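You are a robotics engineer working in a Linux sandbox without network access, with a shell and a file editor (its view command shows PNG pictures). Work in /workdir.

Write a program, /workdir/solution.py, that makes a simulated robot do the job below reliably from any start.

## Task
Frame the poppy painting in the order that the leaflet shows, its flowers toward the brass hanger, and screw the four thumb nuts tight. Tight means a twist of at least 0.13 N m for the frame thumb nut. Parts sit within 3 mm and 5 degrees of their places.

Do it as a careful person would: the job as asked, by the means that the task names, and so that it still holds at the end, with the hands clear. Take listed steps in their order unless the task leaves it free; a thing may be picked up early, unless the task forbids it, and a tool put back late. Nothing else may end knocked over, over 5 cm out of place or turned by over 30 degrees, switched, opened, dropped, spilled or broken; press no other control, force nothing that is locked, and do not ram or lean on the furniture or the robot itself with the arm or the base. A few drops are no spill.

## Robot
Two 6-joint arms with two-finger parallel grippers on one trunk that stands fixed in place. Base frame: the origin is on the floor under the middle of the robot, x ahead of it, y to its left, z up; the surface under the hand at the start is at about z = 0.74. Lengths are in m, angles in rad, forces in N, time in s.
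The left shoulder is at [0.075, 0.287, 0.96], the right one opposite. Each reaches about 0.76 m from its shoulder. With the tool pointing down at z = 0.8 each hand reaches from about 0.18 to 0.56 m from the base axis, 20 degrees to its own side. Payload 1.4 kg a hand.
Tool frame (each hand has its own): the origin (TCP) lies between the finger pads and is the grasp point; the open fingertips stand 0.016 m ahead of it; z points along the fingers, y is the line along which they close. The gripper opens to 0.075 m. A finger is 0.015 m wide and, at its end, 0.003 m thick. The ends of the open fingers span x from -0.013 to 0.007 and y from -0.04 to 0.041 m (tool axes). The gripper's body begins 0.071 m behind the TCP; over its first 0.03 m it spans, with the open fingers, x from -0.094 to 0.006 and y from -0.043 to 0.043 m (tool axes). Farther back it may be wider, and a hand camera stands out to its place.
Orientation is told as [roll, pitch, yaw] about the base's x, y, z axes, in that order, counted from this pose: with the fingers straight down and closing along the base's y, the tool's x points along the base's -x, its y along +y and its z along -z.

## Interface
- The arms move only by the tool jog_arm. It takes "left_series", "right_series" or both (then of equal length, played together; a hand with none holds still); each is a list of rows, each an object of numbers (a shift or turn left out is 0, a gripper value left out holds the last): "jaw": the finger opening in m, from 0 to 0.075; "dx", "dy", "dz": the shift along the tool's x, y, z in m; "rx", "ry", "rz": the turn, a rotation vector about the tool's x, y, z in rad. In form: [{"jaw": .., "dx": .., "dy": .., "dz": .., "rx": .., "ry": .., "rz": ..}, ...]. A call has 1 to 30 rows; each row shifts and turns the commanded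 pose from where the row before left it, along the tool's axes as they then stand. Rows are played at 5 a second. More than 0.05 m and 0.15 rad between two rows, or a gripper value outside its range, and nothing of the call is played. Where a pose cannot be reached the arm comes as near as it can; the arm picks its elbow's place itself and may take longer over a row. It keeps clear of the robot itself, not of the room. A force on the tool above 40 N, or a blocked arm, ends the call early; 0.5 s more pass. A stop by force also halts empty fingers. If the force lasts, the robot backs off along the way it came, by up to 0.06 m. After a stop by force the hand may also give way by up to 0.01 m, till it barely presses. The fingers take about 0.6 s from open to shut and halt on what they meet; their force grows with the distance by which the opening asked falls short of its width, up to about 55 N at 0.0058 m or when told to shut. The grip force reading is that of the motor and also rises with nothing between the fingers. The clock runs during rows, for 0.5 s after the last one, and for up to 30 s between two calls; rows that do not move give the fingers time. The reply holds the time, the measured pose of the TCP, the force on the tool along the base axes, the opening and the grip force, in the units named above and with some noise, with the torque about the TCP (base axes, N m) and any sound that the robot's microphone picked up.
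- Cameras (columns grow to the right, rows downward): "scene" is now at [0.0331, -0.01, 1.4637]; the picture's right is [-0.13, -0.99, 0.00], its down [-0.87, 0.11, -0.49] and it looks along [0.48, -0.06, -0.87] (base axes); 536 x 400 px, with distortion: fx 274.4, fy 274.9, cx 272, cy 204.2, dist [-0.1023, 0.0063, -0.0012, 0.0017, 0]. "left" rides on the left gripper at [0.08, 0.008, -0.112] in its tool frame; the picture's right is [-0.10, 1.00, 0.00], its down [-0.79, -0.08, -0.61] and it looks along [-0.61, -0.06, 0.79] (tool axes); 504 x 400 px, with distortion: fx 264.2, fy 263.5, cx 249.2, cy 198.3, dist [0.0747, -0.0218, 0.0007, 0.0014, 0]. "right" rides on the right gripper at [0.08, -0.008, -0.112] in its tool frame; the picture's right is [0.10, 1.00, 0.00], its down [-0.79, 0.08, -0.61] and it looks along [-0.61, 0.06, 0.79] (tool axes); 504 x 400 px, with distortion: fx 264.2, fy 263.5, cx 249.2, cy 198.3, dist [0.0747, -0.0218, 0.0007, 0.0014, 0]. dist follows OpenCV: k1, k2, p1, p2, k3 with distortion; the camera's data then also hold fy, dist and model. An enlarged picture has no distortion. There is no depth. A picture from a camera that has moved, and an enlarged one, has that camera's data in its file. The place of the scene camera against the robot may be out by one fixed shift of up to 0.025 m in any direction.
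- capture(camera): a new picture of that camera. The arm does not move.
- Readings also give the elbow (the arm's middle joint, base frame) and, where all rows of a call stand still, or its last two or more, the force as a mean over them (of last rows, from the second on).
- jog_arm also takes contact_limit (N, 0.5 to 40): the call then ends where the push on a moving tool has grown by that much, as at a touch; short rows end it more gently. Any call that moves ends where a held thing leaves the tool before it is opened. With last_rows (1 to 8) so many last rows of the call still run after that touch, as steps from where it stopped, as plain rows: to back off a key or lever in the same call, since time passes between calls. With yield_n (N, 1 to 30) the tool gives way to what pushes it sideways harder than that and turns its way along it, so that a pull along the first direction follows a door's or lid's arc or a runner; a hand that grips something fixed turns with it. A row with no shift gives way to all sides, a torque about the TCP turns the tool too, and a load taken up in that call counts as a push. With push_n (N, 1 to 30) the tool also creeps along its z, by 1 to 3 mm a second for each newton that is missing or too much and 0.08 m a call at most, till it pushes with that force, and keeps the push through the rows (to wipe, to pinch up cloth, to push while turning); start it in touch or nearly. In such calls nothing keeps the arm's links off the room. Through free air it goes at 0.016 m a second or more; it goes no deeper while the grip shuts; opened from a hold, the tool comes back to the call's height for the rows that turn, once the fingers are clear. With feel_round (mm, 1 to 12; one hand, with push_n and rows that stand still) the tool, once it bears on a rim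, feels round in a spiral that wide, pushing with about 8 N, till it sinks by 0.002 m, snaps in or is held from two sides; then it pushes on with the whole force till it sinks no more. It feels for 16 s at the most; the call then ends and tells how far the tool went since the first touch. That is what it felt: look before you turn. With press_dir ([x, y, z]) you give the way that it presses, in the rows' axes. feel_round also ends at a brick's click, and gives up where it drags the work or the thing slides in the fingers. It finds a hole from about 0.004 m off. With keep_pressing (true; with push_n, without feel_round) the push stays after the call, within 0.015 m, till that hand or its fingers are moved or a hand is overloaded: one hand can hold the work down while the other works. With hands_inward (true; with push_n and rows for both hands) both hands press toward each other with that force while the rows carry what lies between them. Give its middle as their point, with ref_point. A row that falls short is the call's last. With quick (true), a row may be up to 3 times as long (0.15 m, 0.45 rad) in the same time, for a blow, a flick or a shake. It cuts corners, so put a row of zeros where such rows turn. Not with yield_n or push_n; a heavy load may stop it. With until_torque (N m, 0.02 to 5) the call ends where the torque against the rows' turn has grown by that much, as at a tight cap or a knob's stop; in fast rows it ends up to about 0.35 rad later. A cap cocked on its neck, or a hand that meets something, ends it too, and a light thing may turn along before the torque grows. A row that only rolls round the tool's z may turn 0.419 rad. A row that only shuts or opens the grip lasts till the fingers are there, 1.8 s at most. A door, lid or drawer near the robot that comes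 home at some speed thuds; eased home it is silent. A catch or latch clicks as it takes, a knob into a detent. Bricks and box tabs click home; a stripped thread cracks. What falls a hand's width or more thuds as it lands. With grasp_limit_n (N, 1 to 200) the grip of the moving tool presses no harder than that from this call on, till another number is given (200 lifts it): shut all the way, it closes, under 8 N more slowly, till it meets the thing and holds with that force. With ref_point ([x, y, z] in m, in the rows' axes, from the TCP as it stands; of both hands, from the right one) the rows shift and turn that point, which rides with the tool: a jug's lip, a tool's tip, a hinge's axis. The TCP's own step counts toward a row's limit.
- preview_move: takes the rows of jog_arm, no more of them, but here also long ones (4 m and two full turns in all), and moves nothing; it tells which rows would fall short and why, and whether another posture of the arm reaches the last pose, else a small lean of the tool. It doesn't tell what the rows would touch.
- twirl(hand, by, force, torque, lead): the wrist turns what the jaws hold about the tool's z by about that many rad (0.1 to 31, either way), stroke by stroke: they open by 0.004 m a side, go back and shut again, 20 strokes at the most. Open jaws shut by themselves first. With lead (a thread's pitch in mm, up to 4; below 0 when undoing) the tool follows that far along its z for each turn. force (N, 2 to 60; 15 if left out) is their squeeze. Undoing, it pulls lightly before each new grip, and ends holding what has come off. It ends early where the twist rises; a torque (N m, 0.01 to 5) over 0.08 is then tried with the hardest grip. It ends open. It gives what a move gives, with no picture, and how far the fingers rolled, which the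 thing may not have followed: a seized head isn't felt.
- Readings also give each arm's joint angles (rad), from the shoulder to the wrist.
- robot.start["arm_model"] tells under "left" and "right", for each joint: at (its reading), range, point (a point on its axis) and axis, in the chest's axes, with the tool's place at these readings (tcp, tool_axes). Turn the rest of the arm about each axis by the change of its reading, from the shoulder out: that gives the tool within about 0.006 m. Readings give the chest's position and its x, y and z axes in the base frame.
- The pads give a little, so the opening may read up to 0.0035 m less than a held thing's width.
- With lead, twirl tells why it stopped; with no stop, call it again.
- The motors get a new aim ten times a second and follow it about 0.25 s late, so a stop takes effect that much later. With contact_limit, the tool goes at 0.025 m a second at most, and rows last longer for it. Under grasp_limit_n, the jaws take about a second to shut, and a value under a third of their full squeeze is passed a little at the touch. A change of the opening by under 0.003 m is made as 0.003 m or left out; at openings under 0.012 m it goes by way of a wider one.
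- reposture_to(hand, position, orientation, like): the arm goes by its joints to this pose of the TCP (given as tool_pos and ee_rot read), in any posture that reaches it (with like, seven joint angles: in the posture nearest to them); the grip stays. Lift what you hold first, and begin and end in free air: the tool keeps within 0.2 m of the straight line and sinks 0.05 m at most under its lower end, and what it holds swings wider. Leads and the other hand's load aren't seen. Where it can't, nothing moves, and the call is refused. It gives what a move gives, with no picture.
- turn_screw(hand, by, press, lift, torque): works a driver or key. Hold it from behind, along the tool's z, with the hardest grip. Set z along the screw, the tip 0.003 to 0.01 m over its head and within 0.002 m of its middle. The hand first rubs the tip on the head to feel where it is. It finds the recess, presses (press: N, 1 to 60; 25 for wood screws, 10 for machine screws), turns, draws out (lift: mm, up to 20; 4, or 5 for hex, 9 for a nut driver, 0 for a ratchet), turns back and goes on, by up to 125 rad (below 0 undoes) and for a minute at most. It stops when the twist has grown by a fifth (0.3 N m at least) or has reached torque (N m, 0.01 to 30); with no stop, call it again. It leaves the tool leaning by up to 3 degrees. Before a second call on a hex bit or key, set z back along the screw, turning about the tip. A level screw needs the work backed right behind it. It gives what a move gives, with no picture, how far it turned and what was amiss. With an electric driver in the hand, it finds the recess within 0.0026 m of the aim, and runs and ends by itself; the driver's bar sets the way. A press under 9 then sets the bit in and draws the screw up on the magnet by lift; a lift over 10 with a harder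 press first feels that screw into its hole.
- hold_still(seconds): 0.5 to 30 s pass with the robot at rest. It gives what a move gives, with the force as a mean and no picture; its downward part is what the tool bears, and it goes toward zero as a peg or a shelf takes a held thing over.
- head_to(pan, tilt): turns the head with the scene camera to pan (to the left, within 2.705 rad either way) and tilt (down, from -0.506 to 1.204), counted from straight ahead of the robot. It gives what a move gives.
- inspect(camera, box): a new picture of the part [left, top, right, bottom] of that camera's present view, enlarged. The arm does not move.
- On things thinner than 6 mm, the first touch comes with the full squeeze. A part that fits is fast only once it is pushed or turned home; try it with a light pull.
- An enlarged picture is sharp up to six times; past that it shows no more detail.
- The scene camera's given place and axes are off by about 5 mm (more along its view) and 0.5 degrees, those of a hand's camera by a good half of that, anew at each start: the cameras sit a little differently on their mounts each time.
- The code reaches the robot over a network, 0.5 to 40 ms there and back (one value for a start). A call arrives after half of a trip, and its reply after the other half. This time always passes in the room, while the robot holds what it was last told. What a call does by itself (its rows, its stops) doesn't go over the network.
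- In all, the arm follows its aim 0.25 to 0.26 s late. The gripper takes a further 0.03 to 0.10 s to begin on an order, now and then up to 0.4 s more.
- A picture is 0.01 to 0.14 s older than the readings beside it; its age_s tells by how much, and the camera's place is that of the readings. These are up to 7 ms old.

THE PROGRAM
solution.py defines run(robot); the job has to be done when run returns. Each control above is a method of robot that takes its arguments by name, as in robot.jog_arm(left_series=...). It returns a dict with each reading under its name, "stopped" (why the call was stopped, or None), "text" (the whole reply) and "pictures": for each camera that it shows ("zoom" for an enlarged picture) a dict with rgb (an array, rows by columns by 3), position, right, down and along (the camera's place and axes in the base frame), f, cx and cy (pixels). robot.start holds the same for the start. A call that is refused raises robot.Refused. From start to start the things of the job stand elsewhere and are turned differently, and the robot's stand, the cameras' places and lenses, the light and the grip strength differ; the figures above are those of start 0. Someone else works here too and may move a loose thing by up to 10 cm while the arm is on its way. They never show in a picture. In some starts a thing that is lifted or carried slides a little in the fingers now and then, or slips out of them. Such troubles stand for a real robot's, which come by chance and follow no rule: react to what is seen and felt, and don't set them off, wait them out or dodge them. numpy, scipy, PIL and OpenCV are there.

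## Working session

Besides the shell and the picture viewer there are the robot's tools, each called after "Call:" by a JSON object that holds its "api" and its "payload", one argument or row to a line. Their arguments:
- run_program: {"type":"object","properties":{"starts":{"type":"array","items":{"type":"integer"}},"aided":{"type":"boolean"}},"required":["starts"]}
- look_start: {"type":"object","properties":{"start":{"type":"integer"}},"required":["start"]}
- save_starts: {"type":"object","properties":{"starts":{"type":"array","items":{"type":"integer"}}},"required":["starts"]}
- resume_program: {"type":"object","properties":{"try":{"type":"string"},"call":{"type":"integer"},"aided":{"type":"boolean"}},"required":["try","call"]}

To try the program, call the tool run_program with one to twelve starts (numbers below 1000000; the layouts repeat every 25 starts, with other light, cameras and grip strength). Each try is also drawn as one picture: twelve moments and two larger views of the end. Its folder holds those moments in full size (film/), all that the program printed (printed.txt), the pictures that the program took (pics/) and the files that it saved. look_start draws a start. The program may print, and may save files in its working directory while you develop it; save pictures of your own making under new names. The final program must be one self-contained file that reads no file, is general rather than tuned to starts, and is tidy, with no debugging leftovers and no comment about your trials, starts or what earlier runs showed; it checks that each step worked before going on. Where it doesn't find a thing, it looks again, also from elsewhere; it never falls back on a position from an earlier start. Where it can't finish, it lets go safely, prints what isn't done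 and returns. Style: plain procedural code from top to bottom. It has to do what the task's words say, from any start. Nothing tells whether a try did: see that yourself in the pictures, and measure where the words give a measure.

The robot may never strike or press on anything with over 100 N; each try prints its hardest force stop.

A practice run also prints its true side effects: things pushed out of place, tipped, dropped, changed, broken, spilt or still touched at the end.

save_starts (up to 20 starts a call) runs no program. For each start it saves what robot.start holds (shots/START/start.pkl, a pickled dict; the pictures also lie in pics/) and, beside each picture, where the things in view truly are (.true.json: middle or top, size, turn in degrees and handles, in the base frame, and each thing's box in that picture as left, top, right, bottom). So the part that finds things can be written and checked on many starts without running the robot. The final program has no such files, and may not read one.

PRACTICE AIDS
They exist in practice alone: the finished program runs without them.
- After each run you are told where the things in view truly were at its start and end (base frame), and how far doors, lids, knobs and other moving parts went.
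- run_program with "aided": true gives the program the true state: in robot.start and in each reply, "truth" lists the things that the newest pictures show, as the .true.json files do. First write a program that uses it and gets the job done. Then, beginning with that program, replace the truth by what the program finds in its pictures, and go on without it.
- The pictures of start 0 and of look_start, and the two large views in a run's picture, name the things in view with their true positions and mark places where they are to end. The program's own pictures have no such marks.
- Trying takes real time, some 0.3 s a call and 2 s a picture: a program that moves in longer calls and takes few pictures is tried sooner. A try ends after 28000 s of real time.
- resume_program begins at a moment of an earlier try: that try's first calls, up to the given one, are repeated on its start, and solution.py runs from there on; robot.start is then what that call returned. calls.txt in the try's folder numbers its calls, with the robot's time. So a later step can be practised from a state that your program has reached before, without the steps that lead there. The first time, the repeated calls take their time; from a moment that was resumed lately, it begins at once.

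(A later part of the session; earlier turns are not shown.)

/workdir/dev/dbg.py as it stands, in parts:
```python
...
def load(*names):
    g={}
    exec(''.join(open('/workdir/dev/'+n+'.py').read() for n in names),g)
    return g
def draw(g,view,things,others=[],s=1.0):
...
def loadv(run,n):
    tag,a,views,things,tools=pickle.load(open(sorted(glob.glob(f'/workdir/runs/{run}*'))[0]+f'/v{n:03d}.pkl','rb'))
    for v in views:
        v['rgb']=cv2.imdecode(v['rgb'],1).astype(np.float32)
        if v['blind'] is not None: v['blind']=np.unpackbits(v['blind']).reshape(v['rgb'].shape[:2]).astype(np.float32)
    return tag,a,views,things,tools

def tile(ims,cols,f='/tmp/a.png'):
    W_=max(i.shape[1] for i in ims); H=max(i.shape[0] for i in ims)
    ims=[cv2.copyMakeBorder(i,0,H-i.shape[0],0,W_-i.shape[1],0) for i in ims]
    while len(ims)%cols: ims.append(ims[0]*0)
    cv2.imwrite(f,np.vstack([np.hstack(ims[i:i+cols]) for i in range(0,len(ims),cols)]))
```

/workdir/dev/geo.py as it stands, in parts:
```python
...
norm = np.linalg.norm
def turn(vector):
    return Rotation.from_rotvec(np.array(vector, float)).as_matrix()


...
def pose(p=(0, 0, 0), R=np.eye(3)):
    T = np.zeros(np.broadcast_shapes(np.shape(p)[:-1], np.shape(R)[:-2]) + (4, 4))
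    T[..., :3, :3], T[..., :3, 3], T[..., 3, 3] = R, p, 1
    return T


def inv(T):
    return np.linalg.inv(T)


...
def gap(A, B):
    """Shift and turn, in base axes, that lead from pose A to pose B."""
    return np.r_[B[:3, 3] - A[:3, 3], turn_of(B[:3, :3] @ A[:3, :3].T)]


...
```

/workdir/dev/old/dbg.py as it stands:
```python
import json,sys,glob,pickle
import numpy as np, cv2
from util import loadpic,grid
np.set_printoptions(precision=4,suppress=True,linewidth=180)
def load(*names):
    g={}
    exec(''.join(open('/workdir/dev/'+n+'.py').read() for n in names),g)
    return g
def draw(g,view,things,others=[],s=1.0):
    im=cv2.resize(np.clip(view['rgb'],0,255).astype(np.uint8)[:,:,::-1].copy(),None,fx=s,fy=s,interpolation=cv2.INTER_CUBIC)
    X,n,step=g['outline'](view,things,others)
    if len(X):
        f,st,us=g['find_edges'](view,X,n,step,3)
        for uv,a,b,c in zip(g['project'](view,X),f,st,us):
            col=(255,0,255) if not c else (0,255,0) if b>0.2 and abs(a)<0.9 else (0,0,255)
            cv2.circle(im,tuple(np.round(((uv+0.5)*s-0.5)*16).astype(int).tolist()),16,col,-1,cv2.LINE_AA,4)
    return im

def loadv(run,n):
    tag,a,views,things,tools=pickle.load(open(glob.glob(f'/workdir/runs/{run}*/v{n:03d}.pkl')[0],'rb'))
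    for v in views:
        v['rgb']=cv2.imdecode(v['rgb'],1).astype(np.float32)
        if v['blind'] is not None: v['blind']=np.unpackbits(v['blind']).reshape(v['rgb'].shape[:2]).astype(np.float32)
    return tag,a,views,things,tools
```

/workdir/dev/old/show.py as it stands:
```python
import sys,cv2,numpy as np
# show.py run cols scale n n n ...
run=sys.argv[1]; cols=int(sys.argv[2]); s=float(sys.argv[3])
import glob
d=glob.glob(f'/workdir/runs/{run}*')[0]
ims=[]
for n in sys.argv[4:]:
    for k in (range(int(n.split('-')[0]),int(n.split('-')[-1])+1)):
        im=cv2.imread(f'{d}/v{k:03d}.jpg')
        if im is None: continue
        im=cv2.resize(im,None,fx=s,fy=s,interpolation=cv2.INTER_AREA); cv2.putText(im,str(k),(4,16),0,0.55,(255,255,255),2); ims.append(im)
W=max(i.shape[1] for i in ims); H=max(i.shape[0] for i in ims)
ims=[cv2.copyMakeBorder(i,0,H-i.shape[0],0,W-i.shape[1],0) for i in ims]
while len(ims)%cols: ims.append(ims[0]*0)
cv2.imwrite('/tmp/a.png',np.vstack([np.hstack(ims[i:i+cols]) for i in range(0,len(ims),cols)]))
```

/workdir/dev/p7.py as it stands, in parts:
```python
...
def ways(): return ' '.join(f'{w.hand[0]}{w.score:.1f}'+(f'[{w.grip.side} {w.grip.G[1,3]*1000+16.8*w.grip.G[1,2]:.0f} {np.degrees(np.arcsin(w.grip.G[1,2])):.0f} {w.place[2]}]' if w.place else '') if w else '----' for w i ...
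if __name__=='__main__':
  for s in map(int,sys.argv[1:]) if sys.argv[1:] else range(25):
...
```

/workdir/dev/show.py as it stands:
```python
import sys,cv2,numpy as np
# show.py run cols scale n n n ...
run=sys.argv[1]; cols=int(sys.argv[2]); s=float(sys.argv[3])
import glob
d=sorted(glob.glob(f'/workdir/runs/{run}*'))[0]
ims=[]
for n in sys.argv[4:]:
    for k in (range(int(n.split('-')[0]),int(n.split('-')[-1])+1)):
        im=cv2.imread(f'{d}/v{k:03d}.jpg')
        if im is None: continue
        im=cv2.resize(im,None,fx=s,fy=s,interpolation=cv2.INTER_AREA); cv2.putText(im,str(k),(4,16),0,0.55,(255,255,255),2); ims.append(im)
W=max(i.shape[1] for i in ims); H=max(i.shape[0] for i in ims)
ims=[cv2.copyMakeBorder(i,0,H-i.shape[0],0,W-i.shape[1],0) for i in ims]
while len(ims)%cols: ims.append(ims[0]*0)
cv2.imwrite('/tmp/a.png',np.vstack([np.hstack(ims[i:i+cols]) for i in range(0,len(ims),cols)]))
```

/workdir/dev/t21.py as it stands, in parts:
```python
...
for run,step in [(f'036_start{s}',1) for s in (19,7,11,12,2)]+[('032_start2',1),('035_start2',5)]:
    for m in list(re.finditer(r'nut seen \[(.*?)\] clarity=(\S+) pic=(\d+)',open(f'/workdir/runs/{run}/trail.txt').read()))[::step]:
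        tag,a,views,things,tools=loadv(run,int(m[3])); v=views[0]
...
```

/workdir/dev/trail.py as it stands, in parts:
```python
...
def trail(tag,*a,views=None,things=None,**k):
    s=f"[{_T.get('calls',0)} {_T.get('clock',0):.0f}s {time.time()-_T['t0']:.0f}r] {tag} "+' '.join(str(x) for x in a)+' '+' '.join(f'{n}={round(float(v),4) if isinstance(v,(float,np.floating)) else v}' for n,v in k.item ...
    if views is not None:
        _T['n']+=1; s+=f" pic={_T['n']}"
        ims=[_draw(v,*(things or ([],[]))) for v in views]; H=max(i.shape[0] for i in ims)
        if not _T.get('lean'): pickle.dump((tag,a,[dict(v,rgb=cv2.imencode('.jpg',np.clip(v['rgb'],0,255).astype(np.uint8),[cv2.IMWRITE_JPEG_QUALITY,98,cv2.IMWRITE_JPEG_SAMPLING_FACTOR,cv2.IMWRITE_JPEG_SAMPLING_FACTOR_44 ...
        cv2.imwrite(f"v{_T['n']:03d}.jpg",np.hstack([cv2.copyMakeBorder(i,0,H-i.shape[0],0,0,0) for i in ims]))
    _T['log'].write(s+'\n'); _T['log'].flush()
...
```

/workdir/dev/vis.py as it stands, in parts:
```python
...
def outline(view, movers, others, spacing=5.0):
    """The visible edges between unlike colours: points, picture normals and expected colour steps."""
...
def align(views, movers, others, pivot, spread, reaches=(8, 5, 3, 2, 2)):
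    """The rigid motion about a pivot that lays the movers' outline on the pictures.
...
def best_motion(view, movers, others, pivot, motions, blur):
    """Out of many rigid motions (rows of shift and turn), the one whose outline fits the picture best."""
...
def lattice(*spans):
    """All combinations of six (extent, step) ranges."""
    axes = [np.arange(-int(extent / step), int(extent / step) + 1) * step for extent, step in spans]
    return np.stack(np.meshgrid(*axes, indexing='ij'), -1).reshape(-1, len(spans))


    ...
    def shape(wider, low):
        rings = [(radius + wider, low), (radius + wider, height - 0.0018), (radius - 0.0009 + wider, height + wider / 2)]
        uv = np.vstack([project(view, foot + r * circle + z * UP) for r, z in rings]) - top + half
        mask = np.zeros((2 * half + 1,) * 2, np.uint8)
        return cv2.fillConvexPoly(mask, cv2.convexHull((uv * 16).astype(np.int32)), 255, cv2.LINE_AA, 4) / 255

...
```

```bash
cd /workdir/runs; for d in */; do f=$d/trail.txt; [ -f $f ] && echo "${d%/} $(grep -c '] WAY ' $f) $(grep -c 'left the tool' $f)"; done | awk '$2>0' | tr '\n' ';'; echo; head -c 1500 038_start104/calls.txt; sed -n 76,80p 038_start104/calls.txt | cut -c1-300
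```

```text
019_start24 6 1;021_start24 6 0;021_start5 6 0;023_start13 6 0;023_start21 6 0;023_start24 6 0;023_start5 6 1;032_start2 6 0;032_start21 6 1;032_start24 10 0;038_start100 3 1;038_start101 11 0;038_start103 6 0;038_start104 6 3;038_start105 6 0;038_start106 7 1;038_start107 1 0;038_start108 6 0;038_start109 6 0;038_start110 7 0;038_start111 6 1;038_start112 6 1;
1 2.4 s jog_arm
2 5.3 s jog_arm
3 6.6 s head_to
4 6.6 s capture
5 6.6 s inspect
6 6.6 s inspect
7 6.6 s inspect
8 6.7 s inspect
9 6.7 s inspect
10 6.7 s inspect
11 20.8 s jog_arm
12 21.5 s jog_arm
13 21.5 s capture
14 24.7 s jog_arm
15 25.4 s jog_arm
16 25.4 s capture
17 30.6 s jog_arm
18 31.4 s jog_arm
19 31.4 s capture
20 35.9 s jog_arm
21 36.6 s jog_arm
22 36.6 s capture
23 42.5 s jog_arm
24 46.1 s jog_arm
25 46.8 s jog_arm
26 46.8 s capture
27 50.0 s jog_arm
28 50.7 s jog_arm
29 50.7 s capture
30 55.9 s jog_arm
31 56.6 s jog_arm
32 56.6 s capture
33 61.0 s jog_arm
34 61.8 s jog_arm
35 61.8 s capture
36 74.3 s jog_arm
37 79.8 s jog_arm
38 79.8 s capture
39 81.8 s jog_arm
40 81.8 s capture
41 83.2 s jog_arm
42 84.7 s jog_arm
43 84.7 s capture
44 86.2 s jog_arm
45 88.2 s jog_arm
46 90.9 s jog_arm
47 92.2 s jog_arm
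48 93.5 s jog_arm
49 93.5 s inspect
50 97.7 s jog_arm
51 97.7 s capture
52 98.5 s inspect
53 101.5 s jog_arm
54 101.5 s capture
55 101.7 s inspect
56 108.6 s jog_arm
57 110.3 s jog_arm
58 110.3 s inspect
59 111.7 s jog_arm
60 114.2 s jog_arm
61 116.3 s jog_arm
62 117.7 s jog_arm
63 121.5 s jog_arm
64 121.5 s capture
65 122.6 s inspect
66 128.0 s jog_arm
67 128.0 s capture
68 129.2 s inspect
69 130.4 s inspect
70 134.7 s jog_arm
71 134.7 s capture
72 138.5 s jog_arm
73 138.6 s capture
74 140.2 s jog_arm
75 142.7 s jog_arm
76 144.4 s jog_arm
77 144.5 s capture
78 148.2 s jog_arm
79 148.9 s reposture_to
80 154.3 s jog_arm
81 155.3 s head_to
82 155.3 s capture
83 155.376 144.4 s jog_arm
77 144.5 s capture
78 148.2 s jog_arm
79 148.9 s reposture_to
80 154.3 s jog_arm
```

```bash
cd /workdir/dev; python3 - <<'E'
import re,glob,numpy as np
np.set_printoptions(precision=1,suppress=True)
for f in sorted(glob.glob('../runs/038*/trail.txt')):
    L=open(f).read().split('\n'); 
    for i,l in enumerate(L):
        if 'ON STUD' in l:
            m=re.search(r"TRUE nut \[(.*?)\] yaw (\S+) tilt (\S+) \[(.*?)\] back \[(.*?)\] (\S+)",L[i+1])
            a=l.split('ON STUD')[1].split()
            if not m: print(f[8:20],a[:2],'no truth'); continue
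            c=np.array(eval(m[1]))*1000; 
            print(f[17:20],l.split()[0],a[0],a[1][:5],'tilt',m[3],m[4],c,end=' | ')
            j=max(k for k in range(i) if 'nut seen' in L[k]); print(L[j].split('nut seen')[1].split('pic')[0][:38])
E
```

```text
103 [248 0 0.637 tilt 0 0.785, 0.798 [486. -18. 792.] |  [ 0.06  0.04 -0.07] clarity=0.9 
103 [262 0.0012 -4.77 tilt 0 0.78, 0.793 [488. -17. 787.] |  [-0.09 -0.14  0.24] clarity=0.9389 
103 [384 0 -5.07 tilt 0 0.78, 0.793 [390.  94. 787.] |  [-0.17 -0.27  0.32] clarity=0.9278 
103 [531 0 -5.62 tilt 0 0.78, 0.793 [381.  10. 787.] |  [-0.16 -0.13  0.13] clarity=0.9083 
103 [677 0 -3.94 tilt 0 0.78, 0.793 [501. -41. 787.] |  [0.24 0.06 0.02] clarity=0.9139 
104 [317 0 -0.14 tilt 1 0.785, 0.799 [484. -45. 792.] |  [-0.06 -0.03 -0.08] clarity=0.8806 
104 [323 0.0012 -5.89 tilt 0 0.78, 0.793 [486. -44. 787.] |  [ 0.01 -0.04  0.07] clarity=0.95 
104 [467 0 -4.34 tilt 0 0.78, 0.793 [401.  75. 787.] |  [-0.03  0.01  0.3 ] clarity=0.8861 
038_start104 ['0', '1.1926971070604988'] no truth
038_start104 ['0.0012', '1.1087917654168042'] no truth
038_start104 ['-0.0012', '1.1466385159160861'] no truth
038_start104 ['0', '-4.842684754734199'] no truth
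105 [276 0 -5.93 tilt 0 0.78, 0.793 [440.  25. 787.] |  [-0.1  -0.05  0.28] clarity=0.9194 
105 [409 0 0.460 tilt 0 0.785, 0.798 [398.  72. 792.] |  [ 0.08  0.2  -0.35] clarity=0.9417 
105 [421 0.0012 -5.01 tilt 0 0.78, 0.793 [399.  73. 787.] |  [-0.07 -0.21  0.32] clarity=0.9194 
105 [558 0 0.052 tilt 1 0.785, 0.798 [499. -67. 792.] |  [-0.3  -0.08  0.24] clarity=0.9333 
105 [572 0.0012 -0.24 tilt 1 0.785, 0.798 [502. -66. 792.] |  [ 0.23  0.19 -0.15] clarity=0.9333 
105 [584 -0.0012 -0.19 tilt 0 0.785, 0.798 [498. -67. 792.] |  [-0.1  -0.12  0.14] clarity=0.9389 
105 [592 0 0.326 tilt 1 0.785, 0.798 [500. -67. 792.] |  [ 0.11  0.1  -0.09] clarity=0.925 
105 [598 0.0024 -6.04 tilt 0 0.78, 0.793 [502. -65. 787.] |  [-0.04  0.02 -0.01] clarity=0.9306 
106 [355 0 -5.14 tilt 0 0.78, 0.793 [ 511. -135.  787.] |  [-0.17  0.08  0.15] clarity=0.8778 
106 [504 0 -0.43 tilt 1 0.785, 0.798 [464.   0. 792.] |  [ 0.36  0.26 -0.61] clarity=0.9167 
106 [514 0.0012 -3.39 tilt 1 0.785, 0.798 [463.  -1. 792.] |  [ 2.1   1.8  -2.69] clarity=0.9194 
106 [522 -0.0012 -2.91 tilt 1 0.785, 0.798 [461.  -2. 792.] |  [-0.32 -0.29  0.28] clarity=0.9222 
106 [528 0 -3.17 tilt 1 0.785, 0.798 [461.  -2. 792.] |  [ 0.05  0.11 -0.01] clarity=0.9 
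106 [540 0.0024 -3.44 tilt 1 0.785, 0.798 [463.   0. 792.] |  [ 0.28  0.28 -0.34] clarity=0.9194 
108 [259 0 -5.40 tilt 0 0.78, 0.793 [ 444. -101.  787.] |  [ 0.05  0.07 -0.02] clarity=0.8861 
108 [401 0 0.931 tilt 0 0.785, 0.798 [ 426. -147.  792.] |  [ 0.01  0.13 -0.08] clarity=0.8583 
108 [409 0.0012 -5.10 tilt 0 0.78, 0.793 [ 427. -146.  787.] |  [0.01 0.06 0.02] clarity=0.9028 
108 [523 0 0.750 tilt 1 0.785, 0.799 [ 547. -192.  792.] |  [-0.12  0.03 -0.05] clarity=0.9278 
108 [529 0.0012 -5.55 tilt 0 0.78, 0.793 [ 549. -192.  787.] |  [ 0.2   0.01 -0.14] clarity=0.9139 
108 [698 0 -5.22 tilt 0 0.78, 0.793 [438. -16. 787.] |  [0.05 0.13 0.02] clarity=0.9361 
109 [277 0 0.290 tilt 2 0.785, 0.799 [411.   0. 792.] |  [-0.13  0.14 -0.23] clarity=0.9139 
109 [283 0.0012 0.322 tilt 2 0.785, 0.799 [411.   2. 792.] |  [ 0.05  0.13 -0.04] clarity=0.9083 
109 [289 -0.0012 0.244 tilt 2 0.785, 0.799 [409.   1. 792.] |  [-0.04 -0.08  0.1 ] clarity=0.9222 
109 [299 0 0.477 tilt 2 0.785, 0.799 [411.   1. 792.] |  [-0.    0.02  0.04] clarity=0.9306 
109 [313 0.0024 -5.87 tilt 0 0.78, 0.793 [412.   3. 787.] |  [ 0.03 -0.04 -0.02] clarity=0.9222 
109 [434 0 -4.98 tilt 0 0.78, 0.793 [329. 105. 787.] |  [ 0.13  0.1  -0.14] clarity=0.9222 
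109 [566 0 0.016 tilt 1 0.785, 0.798 [347. -54. 792.] |  [ 0.11  0.28 -0.13] clarity=0.8944 
109 [574 0.0012 -5.72 tilt 0 0.78, 0.793 [348. -54. 787.] |  [ 0.2   0.06 -0.06] clarity=0.8944 
109 [703 0 -2.05 tilt 1 0.785, 0.798 [467. -36. 792.] |  [-0.13 -0.06 -0.05] clarity=0.9028 
109 [713 0.0012 -1.71 tilt 0 0.785, 0.798 [467. -35. 792.] |  [ 0.24  0.17 -0.1 ] clarity=0.9111 
109 [725 -0.0012 -1.40 tilt 1 0.785, 0.798 [466. -37. 792.] |  [-0.12 -0.09  0.14] clarity=0.9028 
109 [739 0 -1.92 tilt 1 0.785, 0.798 [467. -36. 792.] |  [ 0.15  0.11 -0.14] clarity=0.9083 
109 [753 0.0024 -2.01 tilt 1 0.785, 0.798 [469. -35. 792.] |  [-0.1  -0.06  0.11] clarity=0.9139 
109 [759 -0.0024 -2.45 tilt 1 0.785, 0.798 [463. -38. 791.] |  [-0.01 -0.02 -0.  ] clarity=0.9139 
109 [773 0.0006 -2.05 tilt 1 0.785, 0.798 [467. -34. 792.] |  [ 0.09  0.04 -0.09] clarity=0.9028 
109 [785 -0.0006 -1.52 tilt 1 0.785, 0.798 [466. -36. 792.] |  [-0.04  0.    0.07] clarity=0.9111 
109 [797 0.0018 -1.77 tilt 0 0.785, 0.798 [468. -34. 792.] |  [ 0.04  0.02 -0.01] clarity=0.9111 
109 [803 -0.0018 -1.87 tilt 1 0.785, 0.798 [465. -37. 792.] |  [-0.01 -0.01  0.07] clarity=0.9139 
109 [831 0 0.237 tilt 1 0.785, 0.798 [468. -35. 792.] |  [0.05 0.11 0.04] clarity=0.9111 
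109 [845 0.0012 0.389 tilt 1 0.785, 0.799 [470. -35. 792.] |  [ 0.04  0.1  -0.08] clarity=0.9083 
109 [859 -0.0012 0.405 tilt 1 0.785, 0.799 [468. -35. 792.] |  [0.02 0.04 0.03] clarity=0.9056 
109 [867 0 0.337 tilt 1 0.785, 0.799 [469. -35. 792.] |  [-0.04 -0.03  0.05] clarity=0.9056 
109 [873 0.0024 -5.39 tilt 0 0.78, 0.793 [470. -33. 787.] |  [ 0.07 -0.01 -0.02] clarity=0.9 
110 [288 0 -4.72 tilt 0 0.78, 0.793 [454. -85. 787.] |  [-0.04 -0.13  0.07] clarity=0.8806 
110 [434 0 -0.28 tilt 2 0.785, 0.799 [ 435. -152.  792.] |  [ 0.96  0.43 -0.86] clarity=0.875 
110 [444 0.0012 -5.11 tilt 0 0.78, 0.793 [ 439. -149.  787.] |  [-1.03 -0.44  1.04] clarity=0.9389 
110 [577 0 -5.55 tilt 0 0.78, 0.793 [455.  15. 787.] |  [0.16 0.07 0.03] clarity=0.9083 
110 [723 0 -4.67 tilt 0 0.78, 0.793 [ 564. -170.  787.] |  [0.35 0.   0.04] clarity=0.8972 
111 [384 0 -6.26 tilt 0 0.78, 0.793 [482. -91. 787.] |  [ 0.46  0.3  -0.47] clarity=0.9056 
111 [527 0 -0.04 tilt 1 0.785, 0.799 [468. -30. 792.] |  [-0.08 -0.17  0.17] clarity=0.8917 
111 [533 0.0012 -0.38 tilt 1 0.785, 0.799 [468. -30. 792.] |  [ 0.41  0.43 -0.41] clarity=0.8778 
111 [541 -0.0012 -0.58 tilt 1 0.785, 0.798 [466. -31. 792.] |  [ 0.02 -0.05  0.  ] clarity=0.875 
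111 [551 0 -0.38 tilt 1 0.785, 0.798 [468. -30. 792.] |  [-0.16 -0.11  0.18] clarity=0.9194 
111 [557 0.0024 -6.32 tilt 0 0.78, 0.793 [469. -29. 787.] |  [ 0.1   0.08 -0.07] clarity=0.875 
111 [684 0 0.177 tilt 1 0.785, 0.799 [ 474. -163.  792.] |  [0.02 0.1  0.06] clarity=0.875 
111 [694 0.0012 -5.46 tilt 0 0.78, 0.793 [ 475. -163.  787.] |  [ 0.22  0.13 -0.12] clarity=0.8611 
111 [850 0 -3.27 tilt 0 0.78, 0.793 [478. -54. 787.] |  [-0.89 -0.86  1.37] clarity=0.8972 
111 [858 0.0012 -4.13 tilt 0 0.78, 0.793 [476. -55. 787.] |  [ 0.58  0.58 -0.98] clarity=0.9583 
112 [261 0 -5.12 tilt 0 0.78, 0.793 [485. -27. 787.] |  [-0.35 -0.3   0.21] clarity=0.9056 
112 [460 0 0.357 tilt 1 0.785, 0.799 [400.  76. 792.] |  [0.17 0.22 0.04] clarity=0.9361 
112 [470 0.0012 -5.29 tilt 0 0.78, 0.793 [402.  78. 787.] |  [-0.12 -0.14  0.09] clarity=0.9333 
112 [616 0 -4.54 tilt 0 0.78, 0.793 [376. -97. 787.] |  [-0.06  0.04  0.06] clarity=0.8278 
```

```bash
cd /workdir/dev; grep -E "^\[(49[0-9]|50[0-9]|51[0-4]) " ../runs/038_start106/trail.txt | cut -c1-140 | grep -vE "travel|over stud"; echo; grep -E "^\[(69[0-9]|70[0-3]) " ../runs/038_start109/trail.txt | cut -c1-140| grep -vE "travel|over stud"; echo;  grep -E "^\[(83[0-9]|84[0-9]|850) " ../runs/038_start111/trail.txt | cut -c1-140| grep -E "seen|touch|down|STUD"
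```

```text
[492 827s 1340r] down 3.2870842075384266 
[493 828s 1343r] down 0.29280720431690277 
[493 828s 1343r] touch -2.8478120625972174 4.392187820349447 
[495 829s 1346r] nut seen [ 0.36  0.26 -0.61] clarity=0.9167 pic=318
[497 832s 1350r] pin [1.9 1.2 0. ] score=0.8646 pic=319
[499 835s 1353r] pin [ 0.5 -0.1  0. ] score=0.8659 pic=320
[501 838s 1358r] pin [-0.7  0.   0. ] score=0.8373 pic=321
[503 841s 1362r] pin [0.2 0.2 0. ] score=0.8637 pic=322
[504 844s 1367r] ON STUD 0 -0.4364092931035471 [ 0.17 -0.21 -1.94] 
[505 844s 1367r] TRUE nut [0.464, 0.0, 0.792] yaw -171.0 tilt 1 [0.785, 0.798] back [568. -30.] 20.0 
[507 845s 1370r] nut seen [ 2.1   1.8  -2.69] clarity=0.9194 pic=323
[509 848s 1374r] pin [ 0.2 -0.1  0. ] score=0.8537 pic=324
[511 851s 1377r] pin [-1.6 -1.5  0. ] score=0.6793 pic=325
[513 854s 1381r] pin [1.4 1.4 0. ] score=0.8779 pic=326
[514 856s 1385r] ON STUD 0.0012 -3.3920816561595553 [ 1.13  0.8  -4.48] 

[690 1132s 1950r] MARK nut3_held call 690 
[692 1137s 1956r] locate right share=0.8739 count=97 off=[12.35 -0.43 -3.57 21.83 17.01 11.84] pic=307
[692 1137s 1956r] locate right share=0.8559 count=96 off=[ 8.57 -0.86  0.53  0.74  1.64 -6.37] pic=308
[692 1137s 1956r] refit back [-0.04 -0.04  0.    0.   -0.    1.25] share=0.8482 count=95 pic=309
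[692 1137s 1956r] locate right share=0.8661 count=97 off=[ 0.15  0.06 -0.05 -0.36  1.86  0.54] pic=310
[693 1137s 1958r] nut seen [ 4.14  3.02 -3.99] clarity=0.9167 pic=311
[696 1142s 1962r] down 0.7253664055979492 
[696 1142s 1962r] touch -2.465929886317671 1.272763764316176 
[698 1143s 1964r] nut seen [-0.13 -0.06 -0.05] clarity=0.9028 pic=312
[700 1146s 1967r] pin [0.4 1.4 0. ] score=0.8685 pic=313
[702 1149s 1972r] pin [0.1 0.5 0. ] score=0.868 pic=314
[703 1151s 1976r] ON STUD 0 -2.051192100525158 [ 0.07  0.35 -3.32] 

[835 1358s 2288r] nut seen [ 2.36  1.96 -2.64] clarity=0.9056 pic=418
[838 1363s 2293r] down 4.190394545375176 
[839 1364s 2295r] down 1.7990434721757431 
[839 1364s 2295r] touch -4.940678103199026 2.540727399313658 
[841 1366s 2298r] nut seen [-0.89 -0.86  1.37] clarity=0.8972 pic=419
[850 1380s 2320r] ON STUD 0 -3.2736165134209307 [-0.28 -0.21 -4.37] 
```

```bash
cd /workdir/dev; python3 show.py 038_start106 3 0.8 318 323 327; cp /tmp/a.png /tmp/b.png;  python3 show.py 038_start109 3 0.8 307 311 312; python3 -c "
import cv2,numpy as np
a=cv2.imread('/tmp/a.png');b=cv2.imread('/tmp/b.png');w=max(a.shape[1],b.shape[1])
cv2.imwrite('/tmp/a.png',np.vstack([cv2.copyMakeBorder(i,0,0,0,w-i.shape[1],0) for i in (b,a)]))"
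```

```text
(no output)
```

View /tmp/a.png

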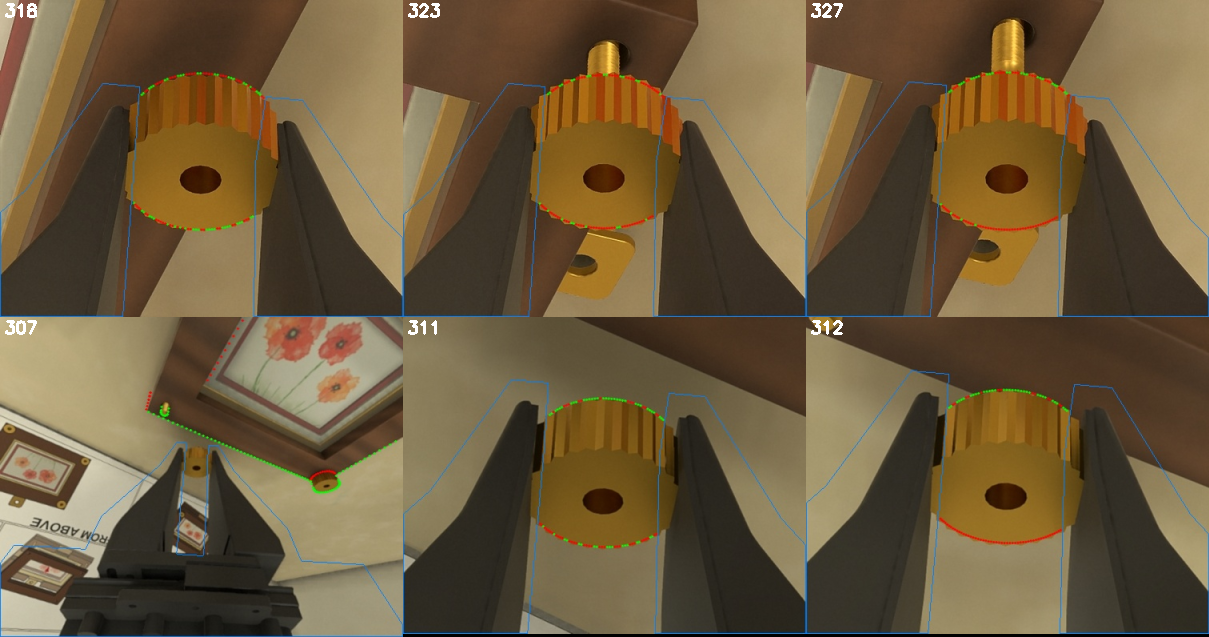

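```bash
cd /workdir/dev; grep -E "^\[(84[4-6]) " ../runs/038_start110/trail.txt | cut -c1-140; grep -E "^\[(69[0-9]|70[0-4]) " ../runs/038_start105/trail.txt | cut -c1-250 | grep -v TURN; python3 - <<'E'
import re,glob,numpy as np
for f in sorted(glob.glob('../runs/038*/trail.txt')):
    L=open(f).read().split('\n'); out=[]
    for l in L:
        m=re.search(r"\[(\d+) .*locate (\w+) share=(\S+) count=(\d+) off=\[(.*?)\] pic=(\d+)",l)
        if m and int(m[1])>35:
            o=np.array(m[5].split(),float)
            if float(m[3])<0.5 or np.linalg.norm(o[:3])>13 or np.linalg.norm(o[3:])>38: out.append(f"{m[6]}:{m[3][:4]}/{m[4]}/{np.linalg.norm(o[:3]):.0f}/{np.linalg.norm(o[3:]):.0f}")
    print(f[17:20],len(out),' '.join(out[:16]))
E
```

```text
[844 1352s 2509r] TRUE nut [0.542, -0.178, 0.782] yaw 157.0 tilt 0 [0.775, 0.788] back [493. -83.] 80.0 
[846 1354s 2512r] locate right share=0.2321 count=26 off=[ 1.24  5.25 -4.67 32.07 26.85 37.73] pic=335
[846 1354s 2512r] locate right share=0.0192 count=2 off=[-0.15 -1.14  0.69 -0.31 -0.05 -0.15] pic=336
[846 1354s 2512r] refit back [ -3.35  -7.46   0.     0.     0.   -57.45] share=0.2613 count=29 pic=337
[846 1354s 2512r] locate right share=0.0192 count=2 off=[-0.15 -1.14  0.69 -0.31 -0.05 -0.15] pic=338
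[846 1354s 2512r] locate right share=0.2321 count=26 off=[ 1.24  5.25 -4.67 32.07 26.85 37.73] pic=339
[846 1354s 2512r] SETBACK the back is not where it was 
[846 1354s 2512r] MARK setback1 call 846 
[691 1143s 1849r] locate left share=0.5289 count=65 off=[ -14.72   10.71   29.41 -125.3   143.41   97.76] pic=314
[691 1143s 1850r] locate left share=0.1154 count=18 off=[ 1.33  0.03  4.72 -1.39 -3.81  1.49] pic=315
[691 1143s 1850r] refit back [-11.04   4.67  -0.    -0.     0.   -99.88] share=0.1986 count=29 pic=316
[691 1143s 1850r] locate left share=0.1154 count=18 off=[ 1.33  0.03  4.72 -1.39 -3.81  1.49] pic=317
[691 1143s 1850r] locate left share=0.5289 count=65 off=[ -14.72   10.71   29.41 -125.3   143.41   97.76] pic=318
[693 1148s 1863r] locate left share=0.2925 count=43 off=[-0.22 -2.24 -1.79  2.81  1.91  2.06] pic=319
[695 1151s 1880r] locate left share=0.2093 count=44 off=[-0.68 -0.99 -4.12  0.28  0.91  9.77] pic=320
[697 1154s 1895r] locate left share=0.3611 count=65 off=[-1.41 -1.21 -3.49  0.66  0.1  16.21] pic=321
[698 1156s 1901r] at grip [ -2.2   -2.3  -15.91  -5.62   6.42  11.02] 
[699 1158s 1916r] jaw 0.0276 0.027999999999999997 33.4 
[702 1168s 2005r] stopped left why=["left hand out of reach, approached as far as the arm can: row 1 (row 1: the arm can't take that pose from this posture; short by 0.0 m and 0.122 rad)"]
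[704 1169s 2011r] locate left share=0.2237 count=34 off=[  2.03   1.41  16.9  103.1   58.46 -20.36] pic=322
[704 1169s 2012r] locate left share=0.0706 count=12 off=[ 2.68  1.21 -0.33  1.07  0.15  0.9 ] pic=323
[704 1169s 2012r] refit back [-8.04 -1.34 -0.   -0.    0.   63.57] share=0.1419 count=24 pic=324
[704 1169s 2012r] locate left share=0.0706 count=12 off=[ 2.68  1.21 -0.33  1.07  0.15  0.9 ] pic=325
[704 1169s 2013r] locate left share=0.2237 count=34 off=[  2.03   1.41  16.9  103.1   58.46 -20.36] pic=326
[704 1169s 2013r] SETBACK the back is not where it was 
[704 1169s 2013r] MARK setback0 call 704 
100 14 78:0.49/191/3/7 79:0.48/187/2/5 83:0.36/176/5/31 84:0.32/148/3/9 102:0.38/157/1/7 103:0.38/158/0/5 117:0.46/194/2/8 118:0.45/193/2/7 122:0.36/156/2/13 123:0.35/154/1/5 137:0.42/184/2/8 138:0.42/178/2/7 142:0.35/153/3/17 143:0.37/160/2/8
101 8 132:0.58/127/11/77 140:0.68/384/10/64 144:0.77/364/7/67 149:0.79/138/20/112 161:0.78/137/18/111 174:0.76/124/18/113 186:0.76/133/12/89 198:0.77/135/17/109
103 9 197:0.78/88/25/153 198:0.19/24/4/2 227:0.64/89/11/50 228:0.45/62/6/5 241:0.80/77/7/39 242:0.28/28/1/3 268:0.76/143/9/45 306:0.70/98/25/77 307:0.32/41/7/4
104 18 57:0.34/175/1/3 58:0.35/179/1/2 62:0.40/191/2/5 63:0.41/194/2/5 73:0.45/249/1/4 74:0.44/239/1/3 78:0.47/243/2/6 79:0.47/239/2/6 89:0.47/261/2/8 90:0.43/232/2/5 94:0.47/249/2/9 95:0.48/254/2/7 172:0.58/48/2/38 177:0.45/21/1/1 245:0.30/52/27/149 246:0.32/56/2/3
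105 26 63:0.40/211/6/18 64:0.45/225/6/8 74:0.45/228/6/51 79:0.37/191/4/7 80:0.37/185/4/7 111:0.72/54/13/39 112:0.45/28/1/1 194:0.41/64/2/9 224:0.96/125/2/39 230:0.85/122/13/43 268:0.65/131/14/36 309:0.64/84/18/105 310:0.07/8/3/2 312:0.05/5/2/1 313:0.75/79/19/109 314:0.52/65/35/214
106 7 74:0.46/226/4/3 75:0.48/234/4/3 88:0.49/332/3/7 89:0.49/336/3/6 93:0.42/221/3/8 94:0.41/214/3/6 302:0.89/136/5/45
107 24 25:0.45/275/2/8 26:0.46/289/2/5 28:0.13/34/4/4 29:0.41/107/21/83 57:0.37/139/2/8 58:0.38/143/2/7 60:0.48/101/1/3 61:0.46/97/1/4 73:0.48/192/2/6 74:0.47/185/2/6 76:0.44/99/1/3 77:0.42/95/1/5 89:0.48/179/2/6 90:0.48/179/2/5 92:0.44/98/1/1 93:0.44/94/1/9
108 9 101:0.49/231/7/5 214:0.9/126/1/39 217:0.81/134/8/77 228:0.76/105/5/89 254:0.67/99/10/88 255:0.21/27/2/2 295:0.90/115/1/70 302:0.85/81/5/62 303:0.40/37/7/8
109 19 26:0.43/191/5/16 27:0.44/188/5/14 93:0.65/166/5/42 110:0.48/239/3/33 111:0.47/237/4/19 121:0.60/296/11/65 123:0.45/75/4/8 124:0.85/142/10/65 126:0.43/217/5/44 127:0.48/239/1/9 135:0.37/49/2/2 136:0.26/37/2/1 171:0.0/0/2/1 226:0.83/104/9/45 232:0.71/92/5/40 263:0.76/131/2/42
110 12 128:0.50/140/8/124 141:0.49/135/8/122 226:0.84/107/7/41 230:0.87/122/5/47 236:0.69/96/4/90 237:0.24/36/4/8 297:0.82/108/11/56 306:0.88/116/8/55 335:0.23/26/7/56 336:0.01/2/1/0 338:0.01/2/1/0 339:0.23/26/7/56
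111 36 26:0.43/256/13/18 27:0.42/249/12/17 52:0.43/262/13/15 53:0.40/244/12/14 55:0.63/183/13/7 57:0.41/148/8/7 58:0.15/56/4/4 67:0.43/263/7/16 68:0.44/273/6/15 82:0.28/164/10/46 83:0.28/165/7/16 133:0.39/194/4/8 134:0.41/204/4/7 138:0.46/282/6/7 139:0.31/186/10/24 149:0.35/198/5/5
112 8 55:0.49/239/2/5 74:0.45/267/1/5 75:0.42/237/1/5 127:0.47/94/1/4 128:0.45/97/1/6 145:0.57/120/6/49 168:0.16/2/3/2 307:0.78/101/18/66
```

```bash
cd /workdir/dev; python3 - <<'E'
import cv2,numpy as np
from dbg import tile
ims=[]
for s,n in [(110,335),(110,336),(105,309),(105,310),(105,314),(105,315),(103,197),(103,198),(103,306),(108,254),(104,245),(104,246)]:
    im=cv2.resize(cv2.imread(f'../runs/038_start{s}/v{n:03d}.jpg'),None,fx=.75,fy=.75,interpolation=cv2.INTER_AREA); cv2.putText(im,f'{s}:{n}',(4,16),0,.55,(255,255,255),2); ims.append(im)
tile(ims,4)
E
```

```text
(no output)
```

View /tmp/a.png

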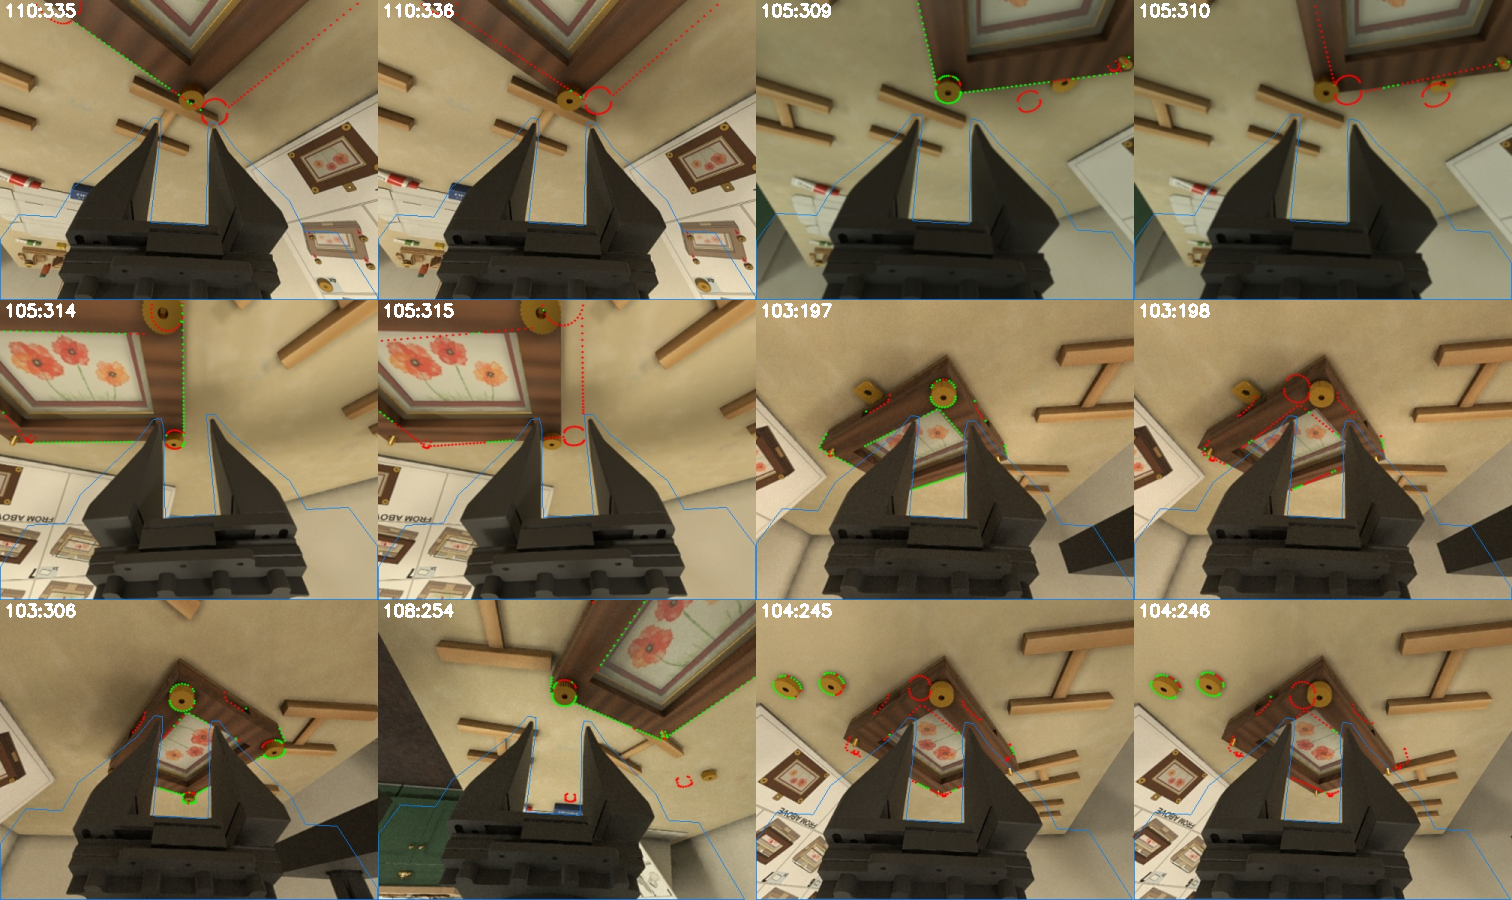

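```bash
cd /workdir/dev; cat > t30.py <<'E'
from dbg import *
import re,sys,time
g=load('geo','kin','vis'); globals().update(g)
def cases(run):
    L=open(f'/workdir/runs/{run}/trail.txt').read().split('\n')
    for i,l in enumerate(L):
        m=re.search(r"\[(\d+) .*refit (\S+) \[.*pic=(\d+)",l)
        if m and 'locate' in L[i-1] and 'locate' in L[i+1] and L[i-1].split()[0]==l.split()[0]==L[i+1].split()[0]:
            j=i-2 if 'locate' in L[i-2] and L[i-2].split()[0]==l.split()[0] else i-1
            a=re.search(r"locate (\w+) share=(\S+) count=(\d+) off=\[(.*?)\] pic=(\d+)",L[j]); b=re.search(r"locate (\w+) share=(\S+) count=(\d+) off=\[(.*?)\] pic=(\d+)",L[i+1])
            yield int(a[5]),a[1],m[2],np.array(a[4].split(),float)/1000,float(a[2]),int(a[3]),float(b[2]),int(b[3])
def setup(run,pic,hand,name,off):
    tag,a,views,things,tools=loadv(run,pic); T0=tools[hand][0]
    T1=pose(T0[:3,3]+off[:3],turn(off[3:])@T0[:3,:3]); v=dict(views[0],T=T0@inv(T1)@views[0]['T'])
    k=[t['kind'] for t in things[0]].index(name)
    return v,T0,things[0],things[1],k
if __name__=='__main__':
    run=sys.argv[1]; ims=[]
    for c in cases(run):
        if c[0] in map(int,sys.argv[2:]):
            v,T0,movers,others,k=setup(run,*c[:4]); ims.append(draw(g,v,movers,others))
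    tile(ims,3)
E
python3 t30.py 038_start101 132 140 149
```

```text
(no output)
```

View /tmp/a.png

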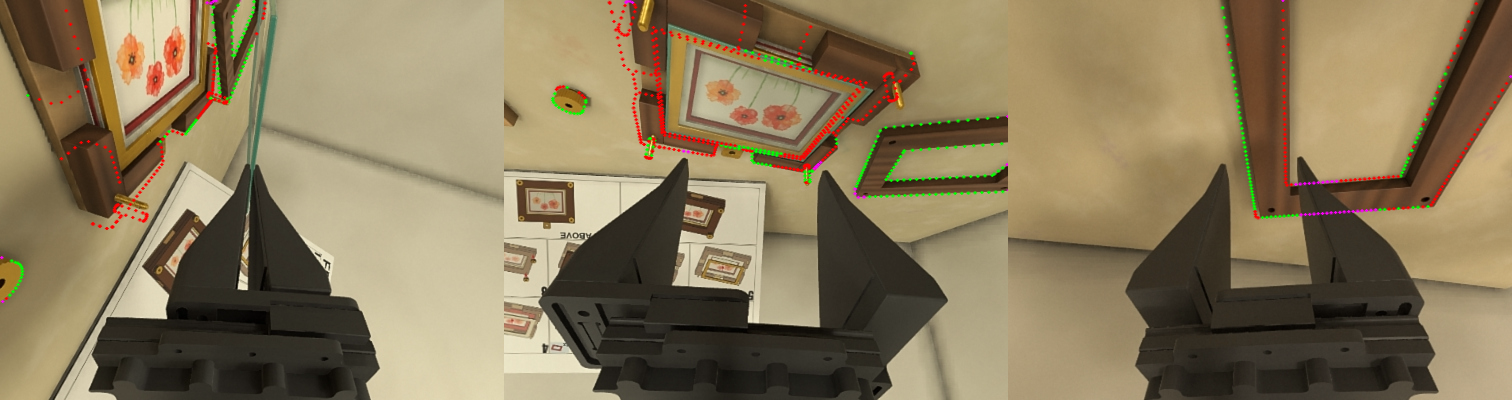

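```bash
cd /workdir/dev; cat > t31.py <<'E'
from t30 import *
def loc(v,T,movers,others,wide):
    v=dict(v)
    def sh(m):
        v['T']=inv(m)@v['T']; return inv(m)@T
    if wide:
        turns=lattice((0,1),(0,1),(0,1),(wide,0.013),(wide,0.013),(wide*0.8,0.03)); turns[:,3:]=turns[:,3:]@v['T'][:3,:3].T
        T=sh(best_motion(v,movers,others,v['T'][:3,3],turns,3)[0])
        T=sh(align([v],movers,others,T[:3,3],[wide/12]*3+[wide/5]*3,(10,6))[0])
    m,share,count,_=align([v],movers,others,T[:3,3],[0.003]*3+[0.006]*3,(7,4,3,2)); T=sh(m)
    return v,T,share,count
def planar(thing,v,others,reach):
    mv=lattice((reach,0.003),(reach,0.003),(0,1),(0,1),(0,1),(8*reach,0.03))
    eye=v['T'][:3,3]; X=outline(v,[thing],others)[0]
    piv=X.mean(0) if len(X) else thing['T'][:3,3]
    m,s=best_motion(v,[thing],others,piv,mv,3)
    t=dict(thing,T=m@thing['T'])
    m2,share,count,_=align([v],[t],others,piv,[0.004,0.004,1e-5,1e-5,1e-5,0.04],(10,6,4,3))
    return dict(t,T=m2@t['T']),share,count
def new(v,T0,movers,others,k):
    v1,T,share,count=loc(v,T0,movers,others,0.04); first=(share,count)
    if not (share>0.5 and count>30): v1,T=v,T0
    rest=movers[:k]+movers[k+1:]+others; th=movers[k]
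    m,s,c,_=align([v1],[th],rest,th['T'][:3,3],[0.005,0.005,1e-5,1e-5,1e-5,0.04],(12,8,5,3)); t=dict(th,T=m@th['T'])
    v2,T2,share,count=loc(v1,T,[t],rest,0); w=''
    if share<0.75:
        tb,_,_=planar(th,v,rest,0.024)
        vb,Tb,sb,cb=loc(v,T0,[tb],rest,0)
        if sb>share+0.05: v2,T2,share,count,t,w=vb,Tb,sb,cb,tb,'P'
    return first,share,count,gap(T0,T2),gap(th['T'],t['T']),w
for run in sys.argv[1:]:
    for c in cases(run):
        odd=norm(c[3][:3])>0.012 or norm(c[3][3:])>0.035 or c[6]<0.62
        if not odd and c[0]%5: continue
        v,T0,movers,others,k=setup(run,*c[:4]); f,s,n,off,mv,w=new(v,T0,movers,others,k)
        if odd or s<c[6]-0.05: print(run[9:],c[0],c[2],f'old {c[6]:.2f}/{c[7]} {norm(c[3][:3])*1e3:.0f}/{norm(c[3][3:])*1e3:.0f} new {s:.2f}/{n} {norm(off[:3])*1e3:.0f}/{norm(off[3:])*1e3:.0f} part {norm(mv[:2])*1e3:.0f}/{mv[5]*1e3:.0f}',w,flush=True)
E
(python3 t31.py 038_start10{1,3,4,5} > /tmp/o1 &  python3 t31.py 038_start1{06,08,09,10,11,12} > /tmp/o2; wait); cat /tmp/o1 /tmp/o2
```

```text
101 132 back old 0.81/112 11/77 new 0.82/112 1/4 part 8/-78 
101 140 back old 0.84/205 10/64 new 0.81/197 10/64 part 0/-0 
101 144 back old 0.80/184 7/67 new 0.81/187 7/66 part 0/-0 
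101 149 frame old 0.78/137 20/112 new 0.69/86 2/16 part 0/-1 
101 161 frame old 0.78/135 18/111 new 0.69/86 3/4 part 2/-1 P
101 174 frame old 0.77/124 18/113 new 0.71/86 3/11 part 0/-0 
101 186 frame old 0.79/136 12/89 new 0.69/89 1/16 part 0/-1 
101 198 frame old 0.78/136 17/109 new 0.71/120 1/5 part 2/-3 P
103 197 back old 0.79/89 25/153 new 0.78/88 3/3 part 8/-154 
103 227 back old 0.69/85 11/50 new 0.67/83 10/42 part 0/2 
103 241 back old 0.80/76 7/39 new 0.80/76 7/40 part 0/-1 
103 268 back old 0.77/143 9/45 new 0.77/144 10/45 part 0/-0 
103 277 back old 0.59/63 10/37 new 0.74/77 10/34 part 0/2 
103 306 back old 0.72/100 25/77 new 0.70/97 3/7 part 17/-67 
104 172 back old 0.61/51 2/38 new 0.63/52 3/25 part 1/8 
104 245 back old 0.71/81 27/149 new 0.69/79 3/3 part 6/-192 P
104 340 back old 0.72/94 9/46 new 0.73/95 9/44 part 0/-2 
105 74 back old 0.79/127 6/51 new 0.85/128 1/6 part 2/5 
105 111 back old 0.84/67 13/39 new 0.66/78 5/24 part 0/-0 
105 122 back old 0.69/151 4/35 new 0.74/161 2/15 part 1/12 
105 224 back old 0.96/125 2/39 new 0.95/124 2/35 part 0/0 
105 230 back old 0.85/122 13/43 new 0.84/121 13/41 part 0/1 
105 259 back old 0.82/132 7/36 new 0.85/136 7/36 part 0/-0 
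105 268 back old 0.76/131 14/36 new 0.75/130 14/37 part 0/0 
105 309 back old 0.06/5 18/105 new 0.79/80 3/2 part 9/-106 P
105 314 back old 0.12/18 35/214 new 0.79/108 2/5 part 19/-105 P
105 322 back old 0.07/12 17/120 new 0.35/53 1/2 part 9/156 P
106 302 back old 0.90/136 5/45 new 0.88/133 5/45 part 0/0 
106 313 back old 0.66/95 7/38 new 0.70/101 6/39 part 0/-0 
108 120 pane old 0.58/112 6/10 new 0.58/111 5/20 part 0/-1 
108 207 back old 0.91/105 5/36 new 0.92/106 5/36 part 0/0 
108 214 back old 0.90/126 1/39 new 0.89/125 1/39 part 0/-0 
108 217 back old 0.81/134 8/77 new 0.81/134 8/76 part 0/-0 
108 228 back old 0.77/105 5/89 new 0.76/104 5/89 part 0/-0 
108 254 back old 0.85/98 10/88 new 0.83/94 9/89 part 0/-1 
108 295 back old 0.91/116 1/70 new 0.89/113 2/70 part 0/-0 
108 302 back old 0.89/84 5/62 new 0.88/83 5/62 part 0/-0 
109 93 gilt old 0.74/158 5/42 new 0.73/156 5/38 part 1/-13 
109 121 back old 0.45/75 11/65 new 0.88/141 1/1 part 4/-3 P
109 126 back old 0.81/174 5/44 new 0.80/173 0/2 part 1/7 
109 226 back old 0.81/101 9/45 new 0.75/95 8/40 part 0/-1 
109 232 back old 0.70/90 5/40 new 0.72/93 4/40 part 0/-0 
109 263 back old 0.79/131 2/42 new 0.78/128 2/42 part 0/0 
109 269 back old 0.79/112 4/40 new 0.79/112 4/40 part 0/0 
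109 297 back old 0.56/60 9/8 new 0.79/88 9/12 part 0/-0 
109 307 back old 0.87/97 13/30 new 0.84/95 7/27 part 0/0 
109 399 back old 0.64/98 18/81 new 0.63/97 2/3 part 9/-83 
110 128 pane old 0.54/107 8/124 new 0.68/136 3/2 part 0/0 
110 141 pane old 0.68/133 8/122 new 0.65/126 3/3 part 0/-0 
110 226 back old 0.85/107 7/41 new 0.85/107 7/41 part 0/0 
110 230 back old 0.88/122 5/47 new 0.87/121 5/47 part 0/0 
110 236 back old 0.79/94 4/90 new 0.80/95 4/86 part 0/2 
110 297 back old 0.82/108 11/56 new 0.83/112 11/55 part 0/0 
110 306 back old 0.89/116 8/55 new 0.84/93 4/49 part 0/0 
110 335 back old 0.02/2 7/56 new 0.78/73 1/2 part 19/-60 P
111 26 back old 0.90/238 13/18 new 0.89/236 5/11 part 6/-35 
111 52 back old 0.63/183 13/15 new 0.61/185 5/29 part 12/-31 
111 57 back old 0.57/150 8/7 new 0.58/153 2/14 part 7/-19 
111 67 back old 0.59/130 7/16 new 0.72/163 3/19 part 10/-19 
111 82 back old 0.72/147 10/46 new 0.72/147 0/4 part 4/-8 
111 154 back old 0.79/183 6/86 new 0.78/182 2/5 part 7/6 
111 184 back old 0.69/183 13/2 new 0.70/184 13/2 part 0/-0 
111 228 back old 0.84/183 9/53 new 0.75/158 1/3 part 4/3 
111 289 back old 0.81/109 11/58 new 0.81/109 3/6 part 13/-11 
111 365 back old 0.83/93 6/41 new 0.82/91 5/15 part 0/-0 
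111 408 back old 0.82/118 2/38 new 0.82/118 2/38 part 0/0 
111 415 back old 0.77/120 11/39 new 0.79/121 10/41 part 0/0 
112 123 pane old 0.52/82 4/17 new 0.57/89 3/13 part 0/1 
112 145 frame old 0.73/119 6/49 new 0.87/157 2/11 part 1/3 
112 307 back old 0.82/105 18/66 new 0.82/106 1/1 part 12/-65 P
```

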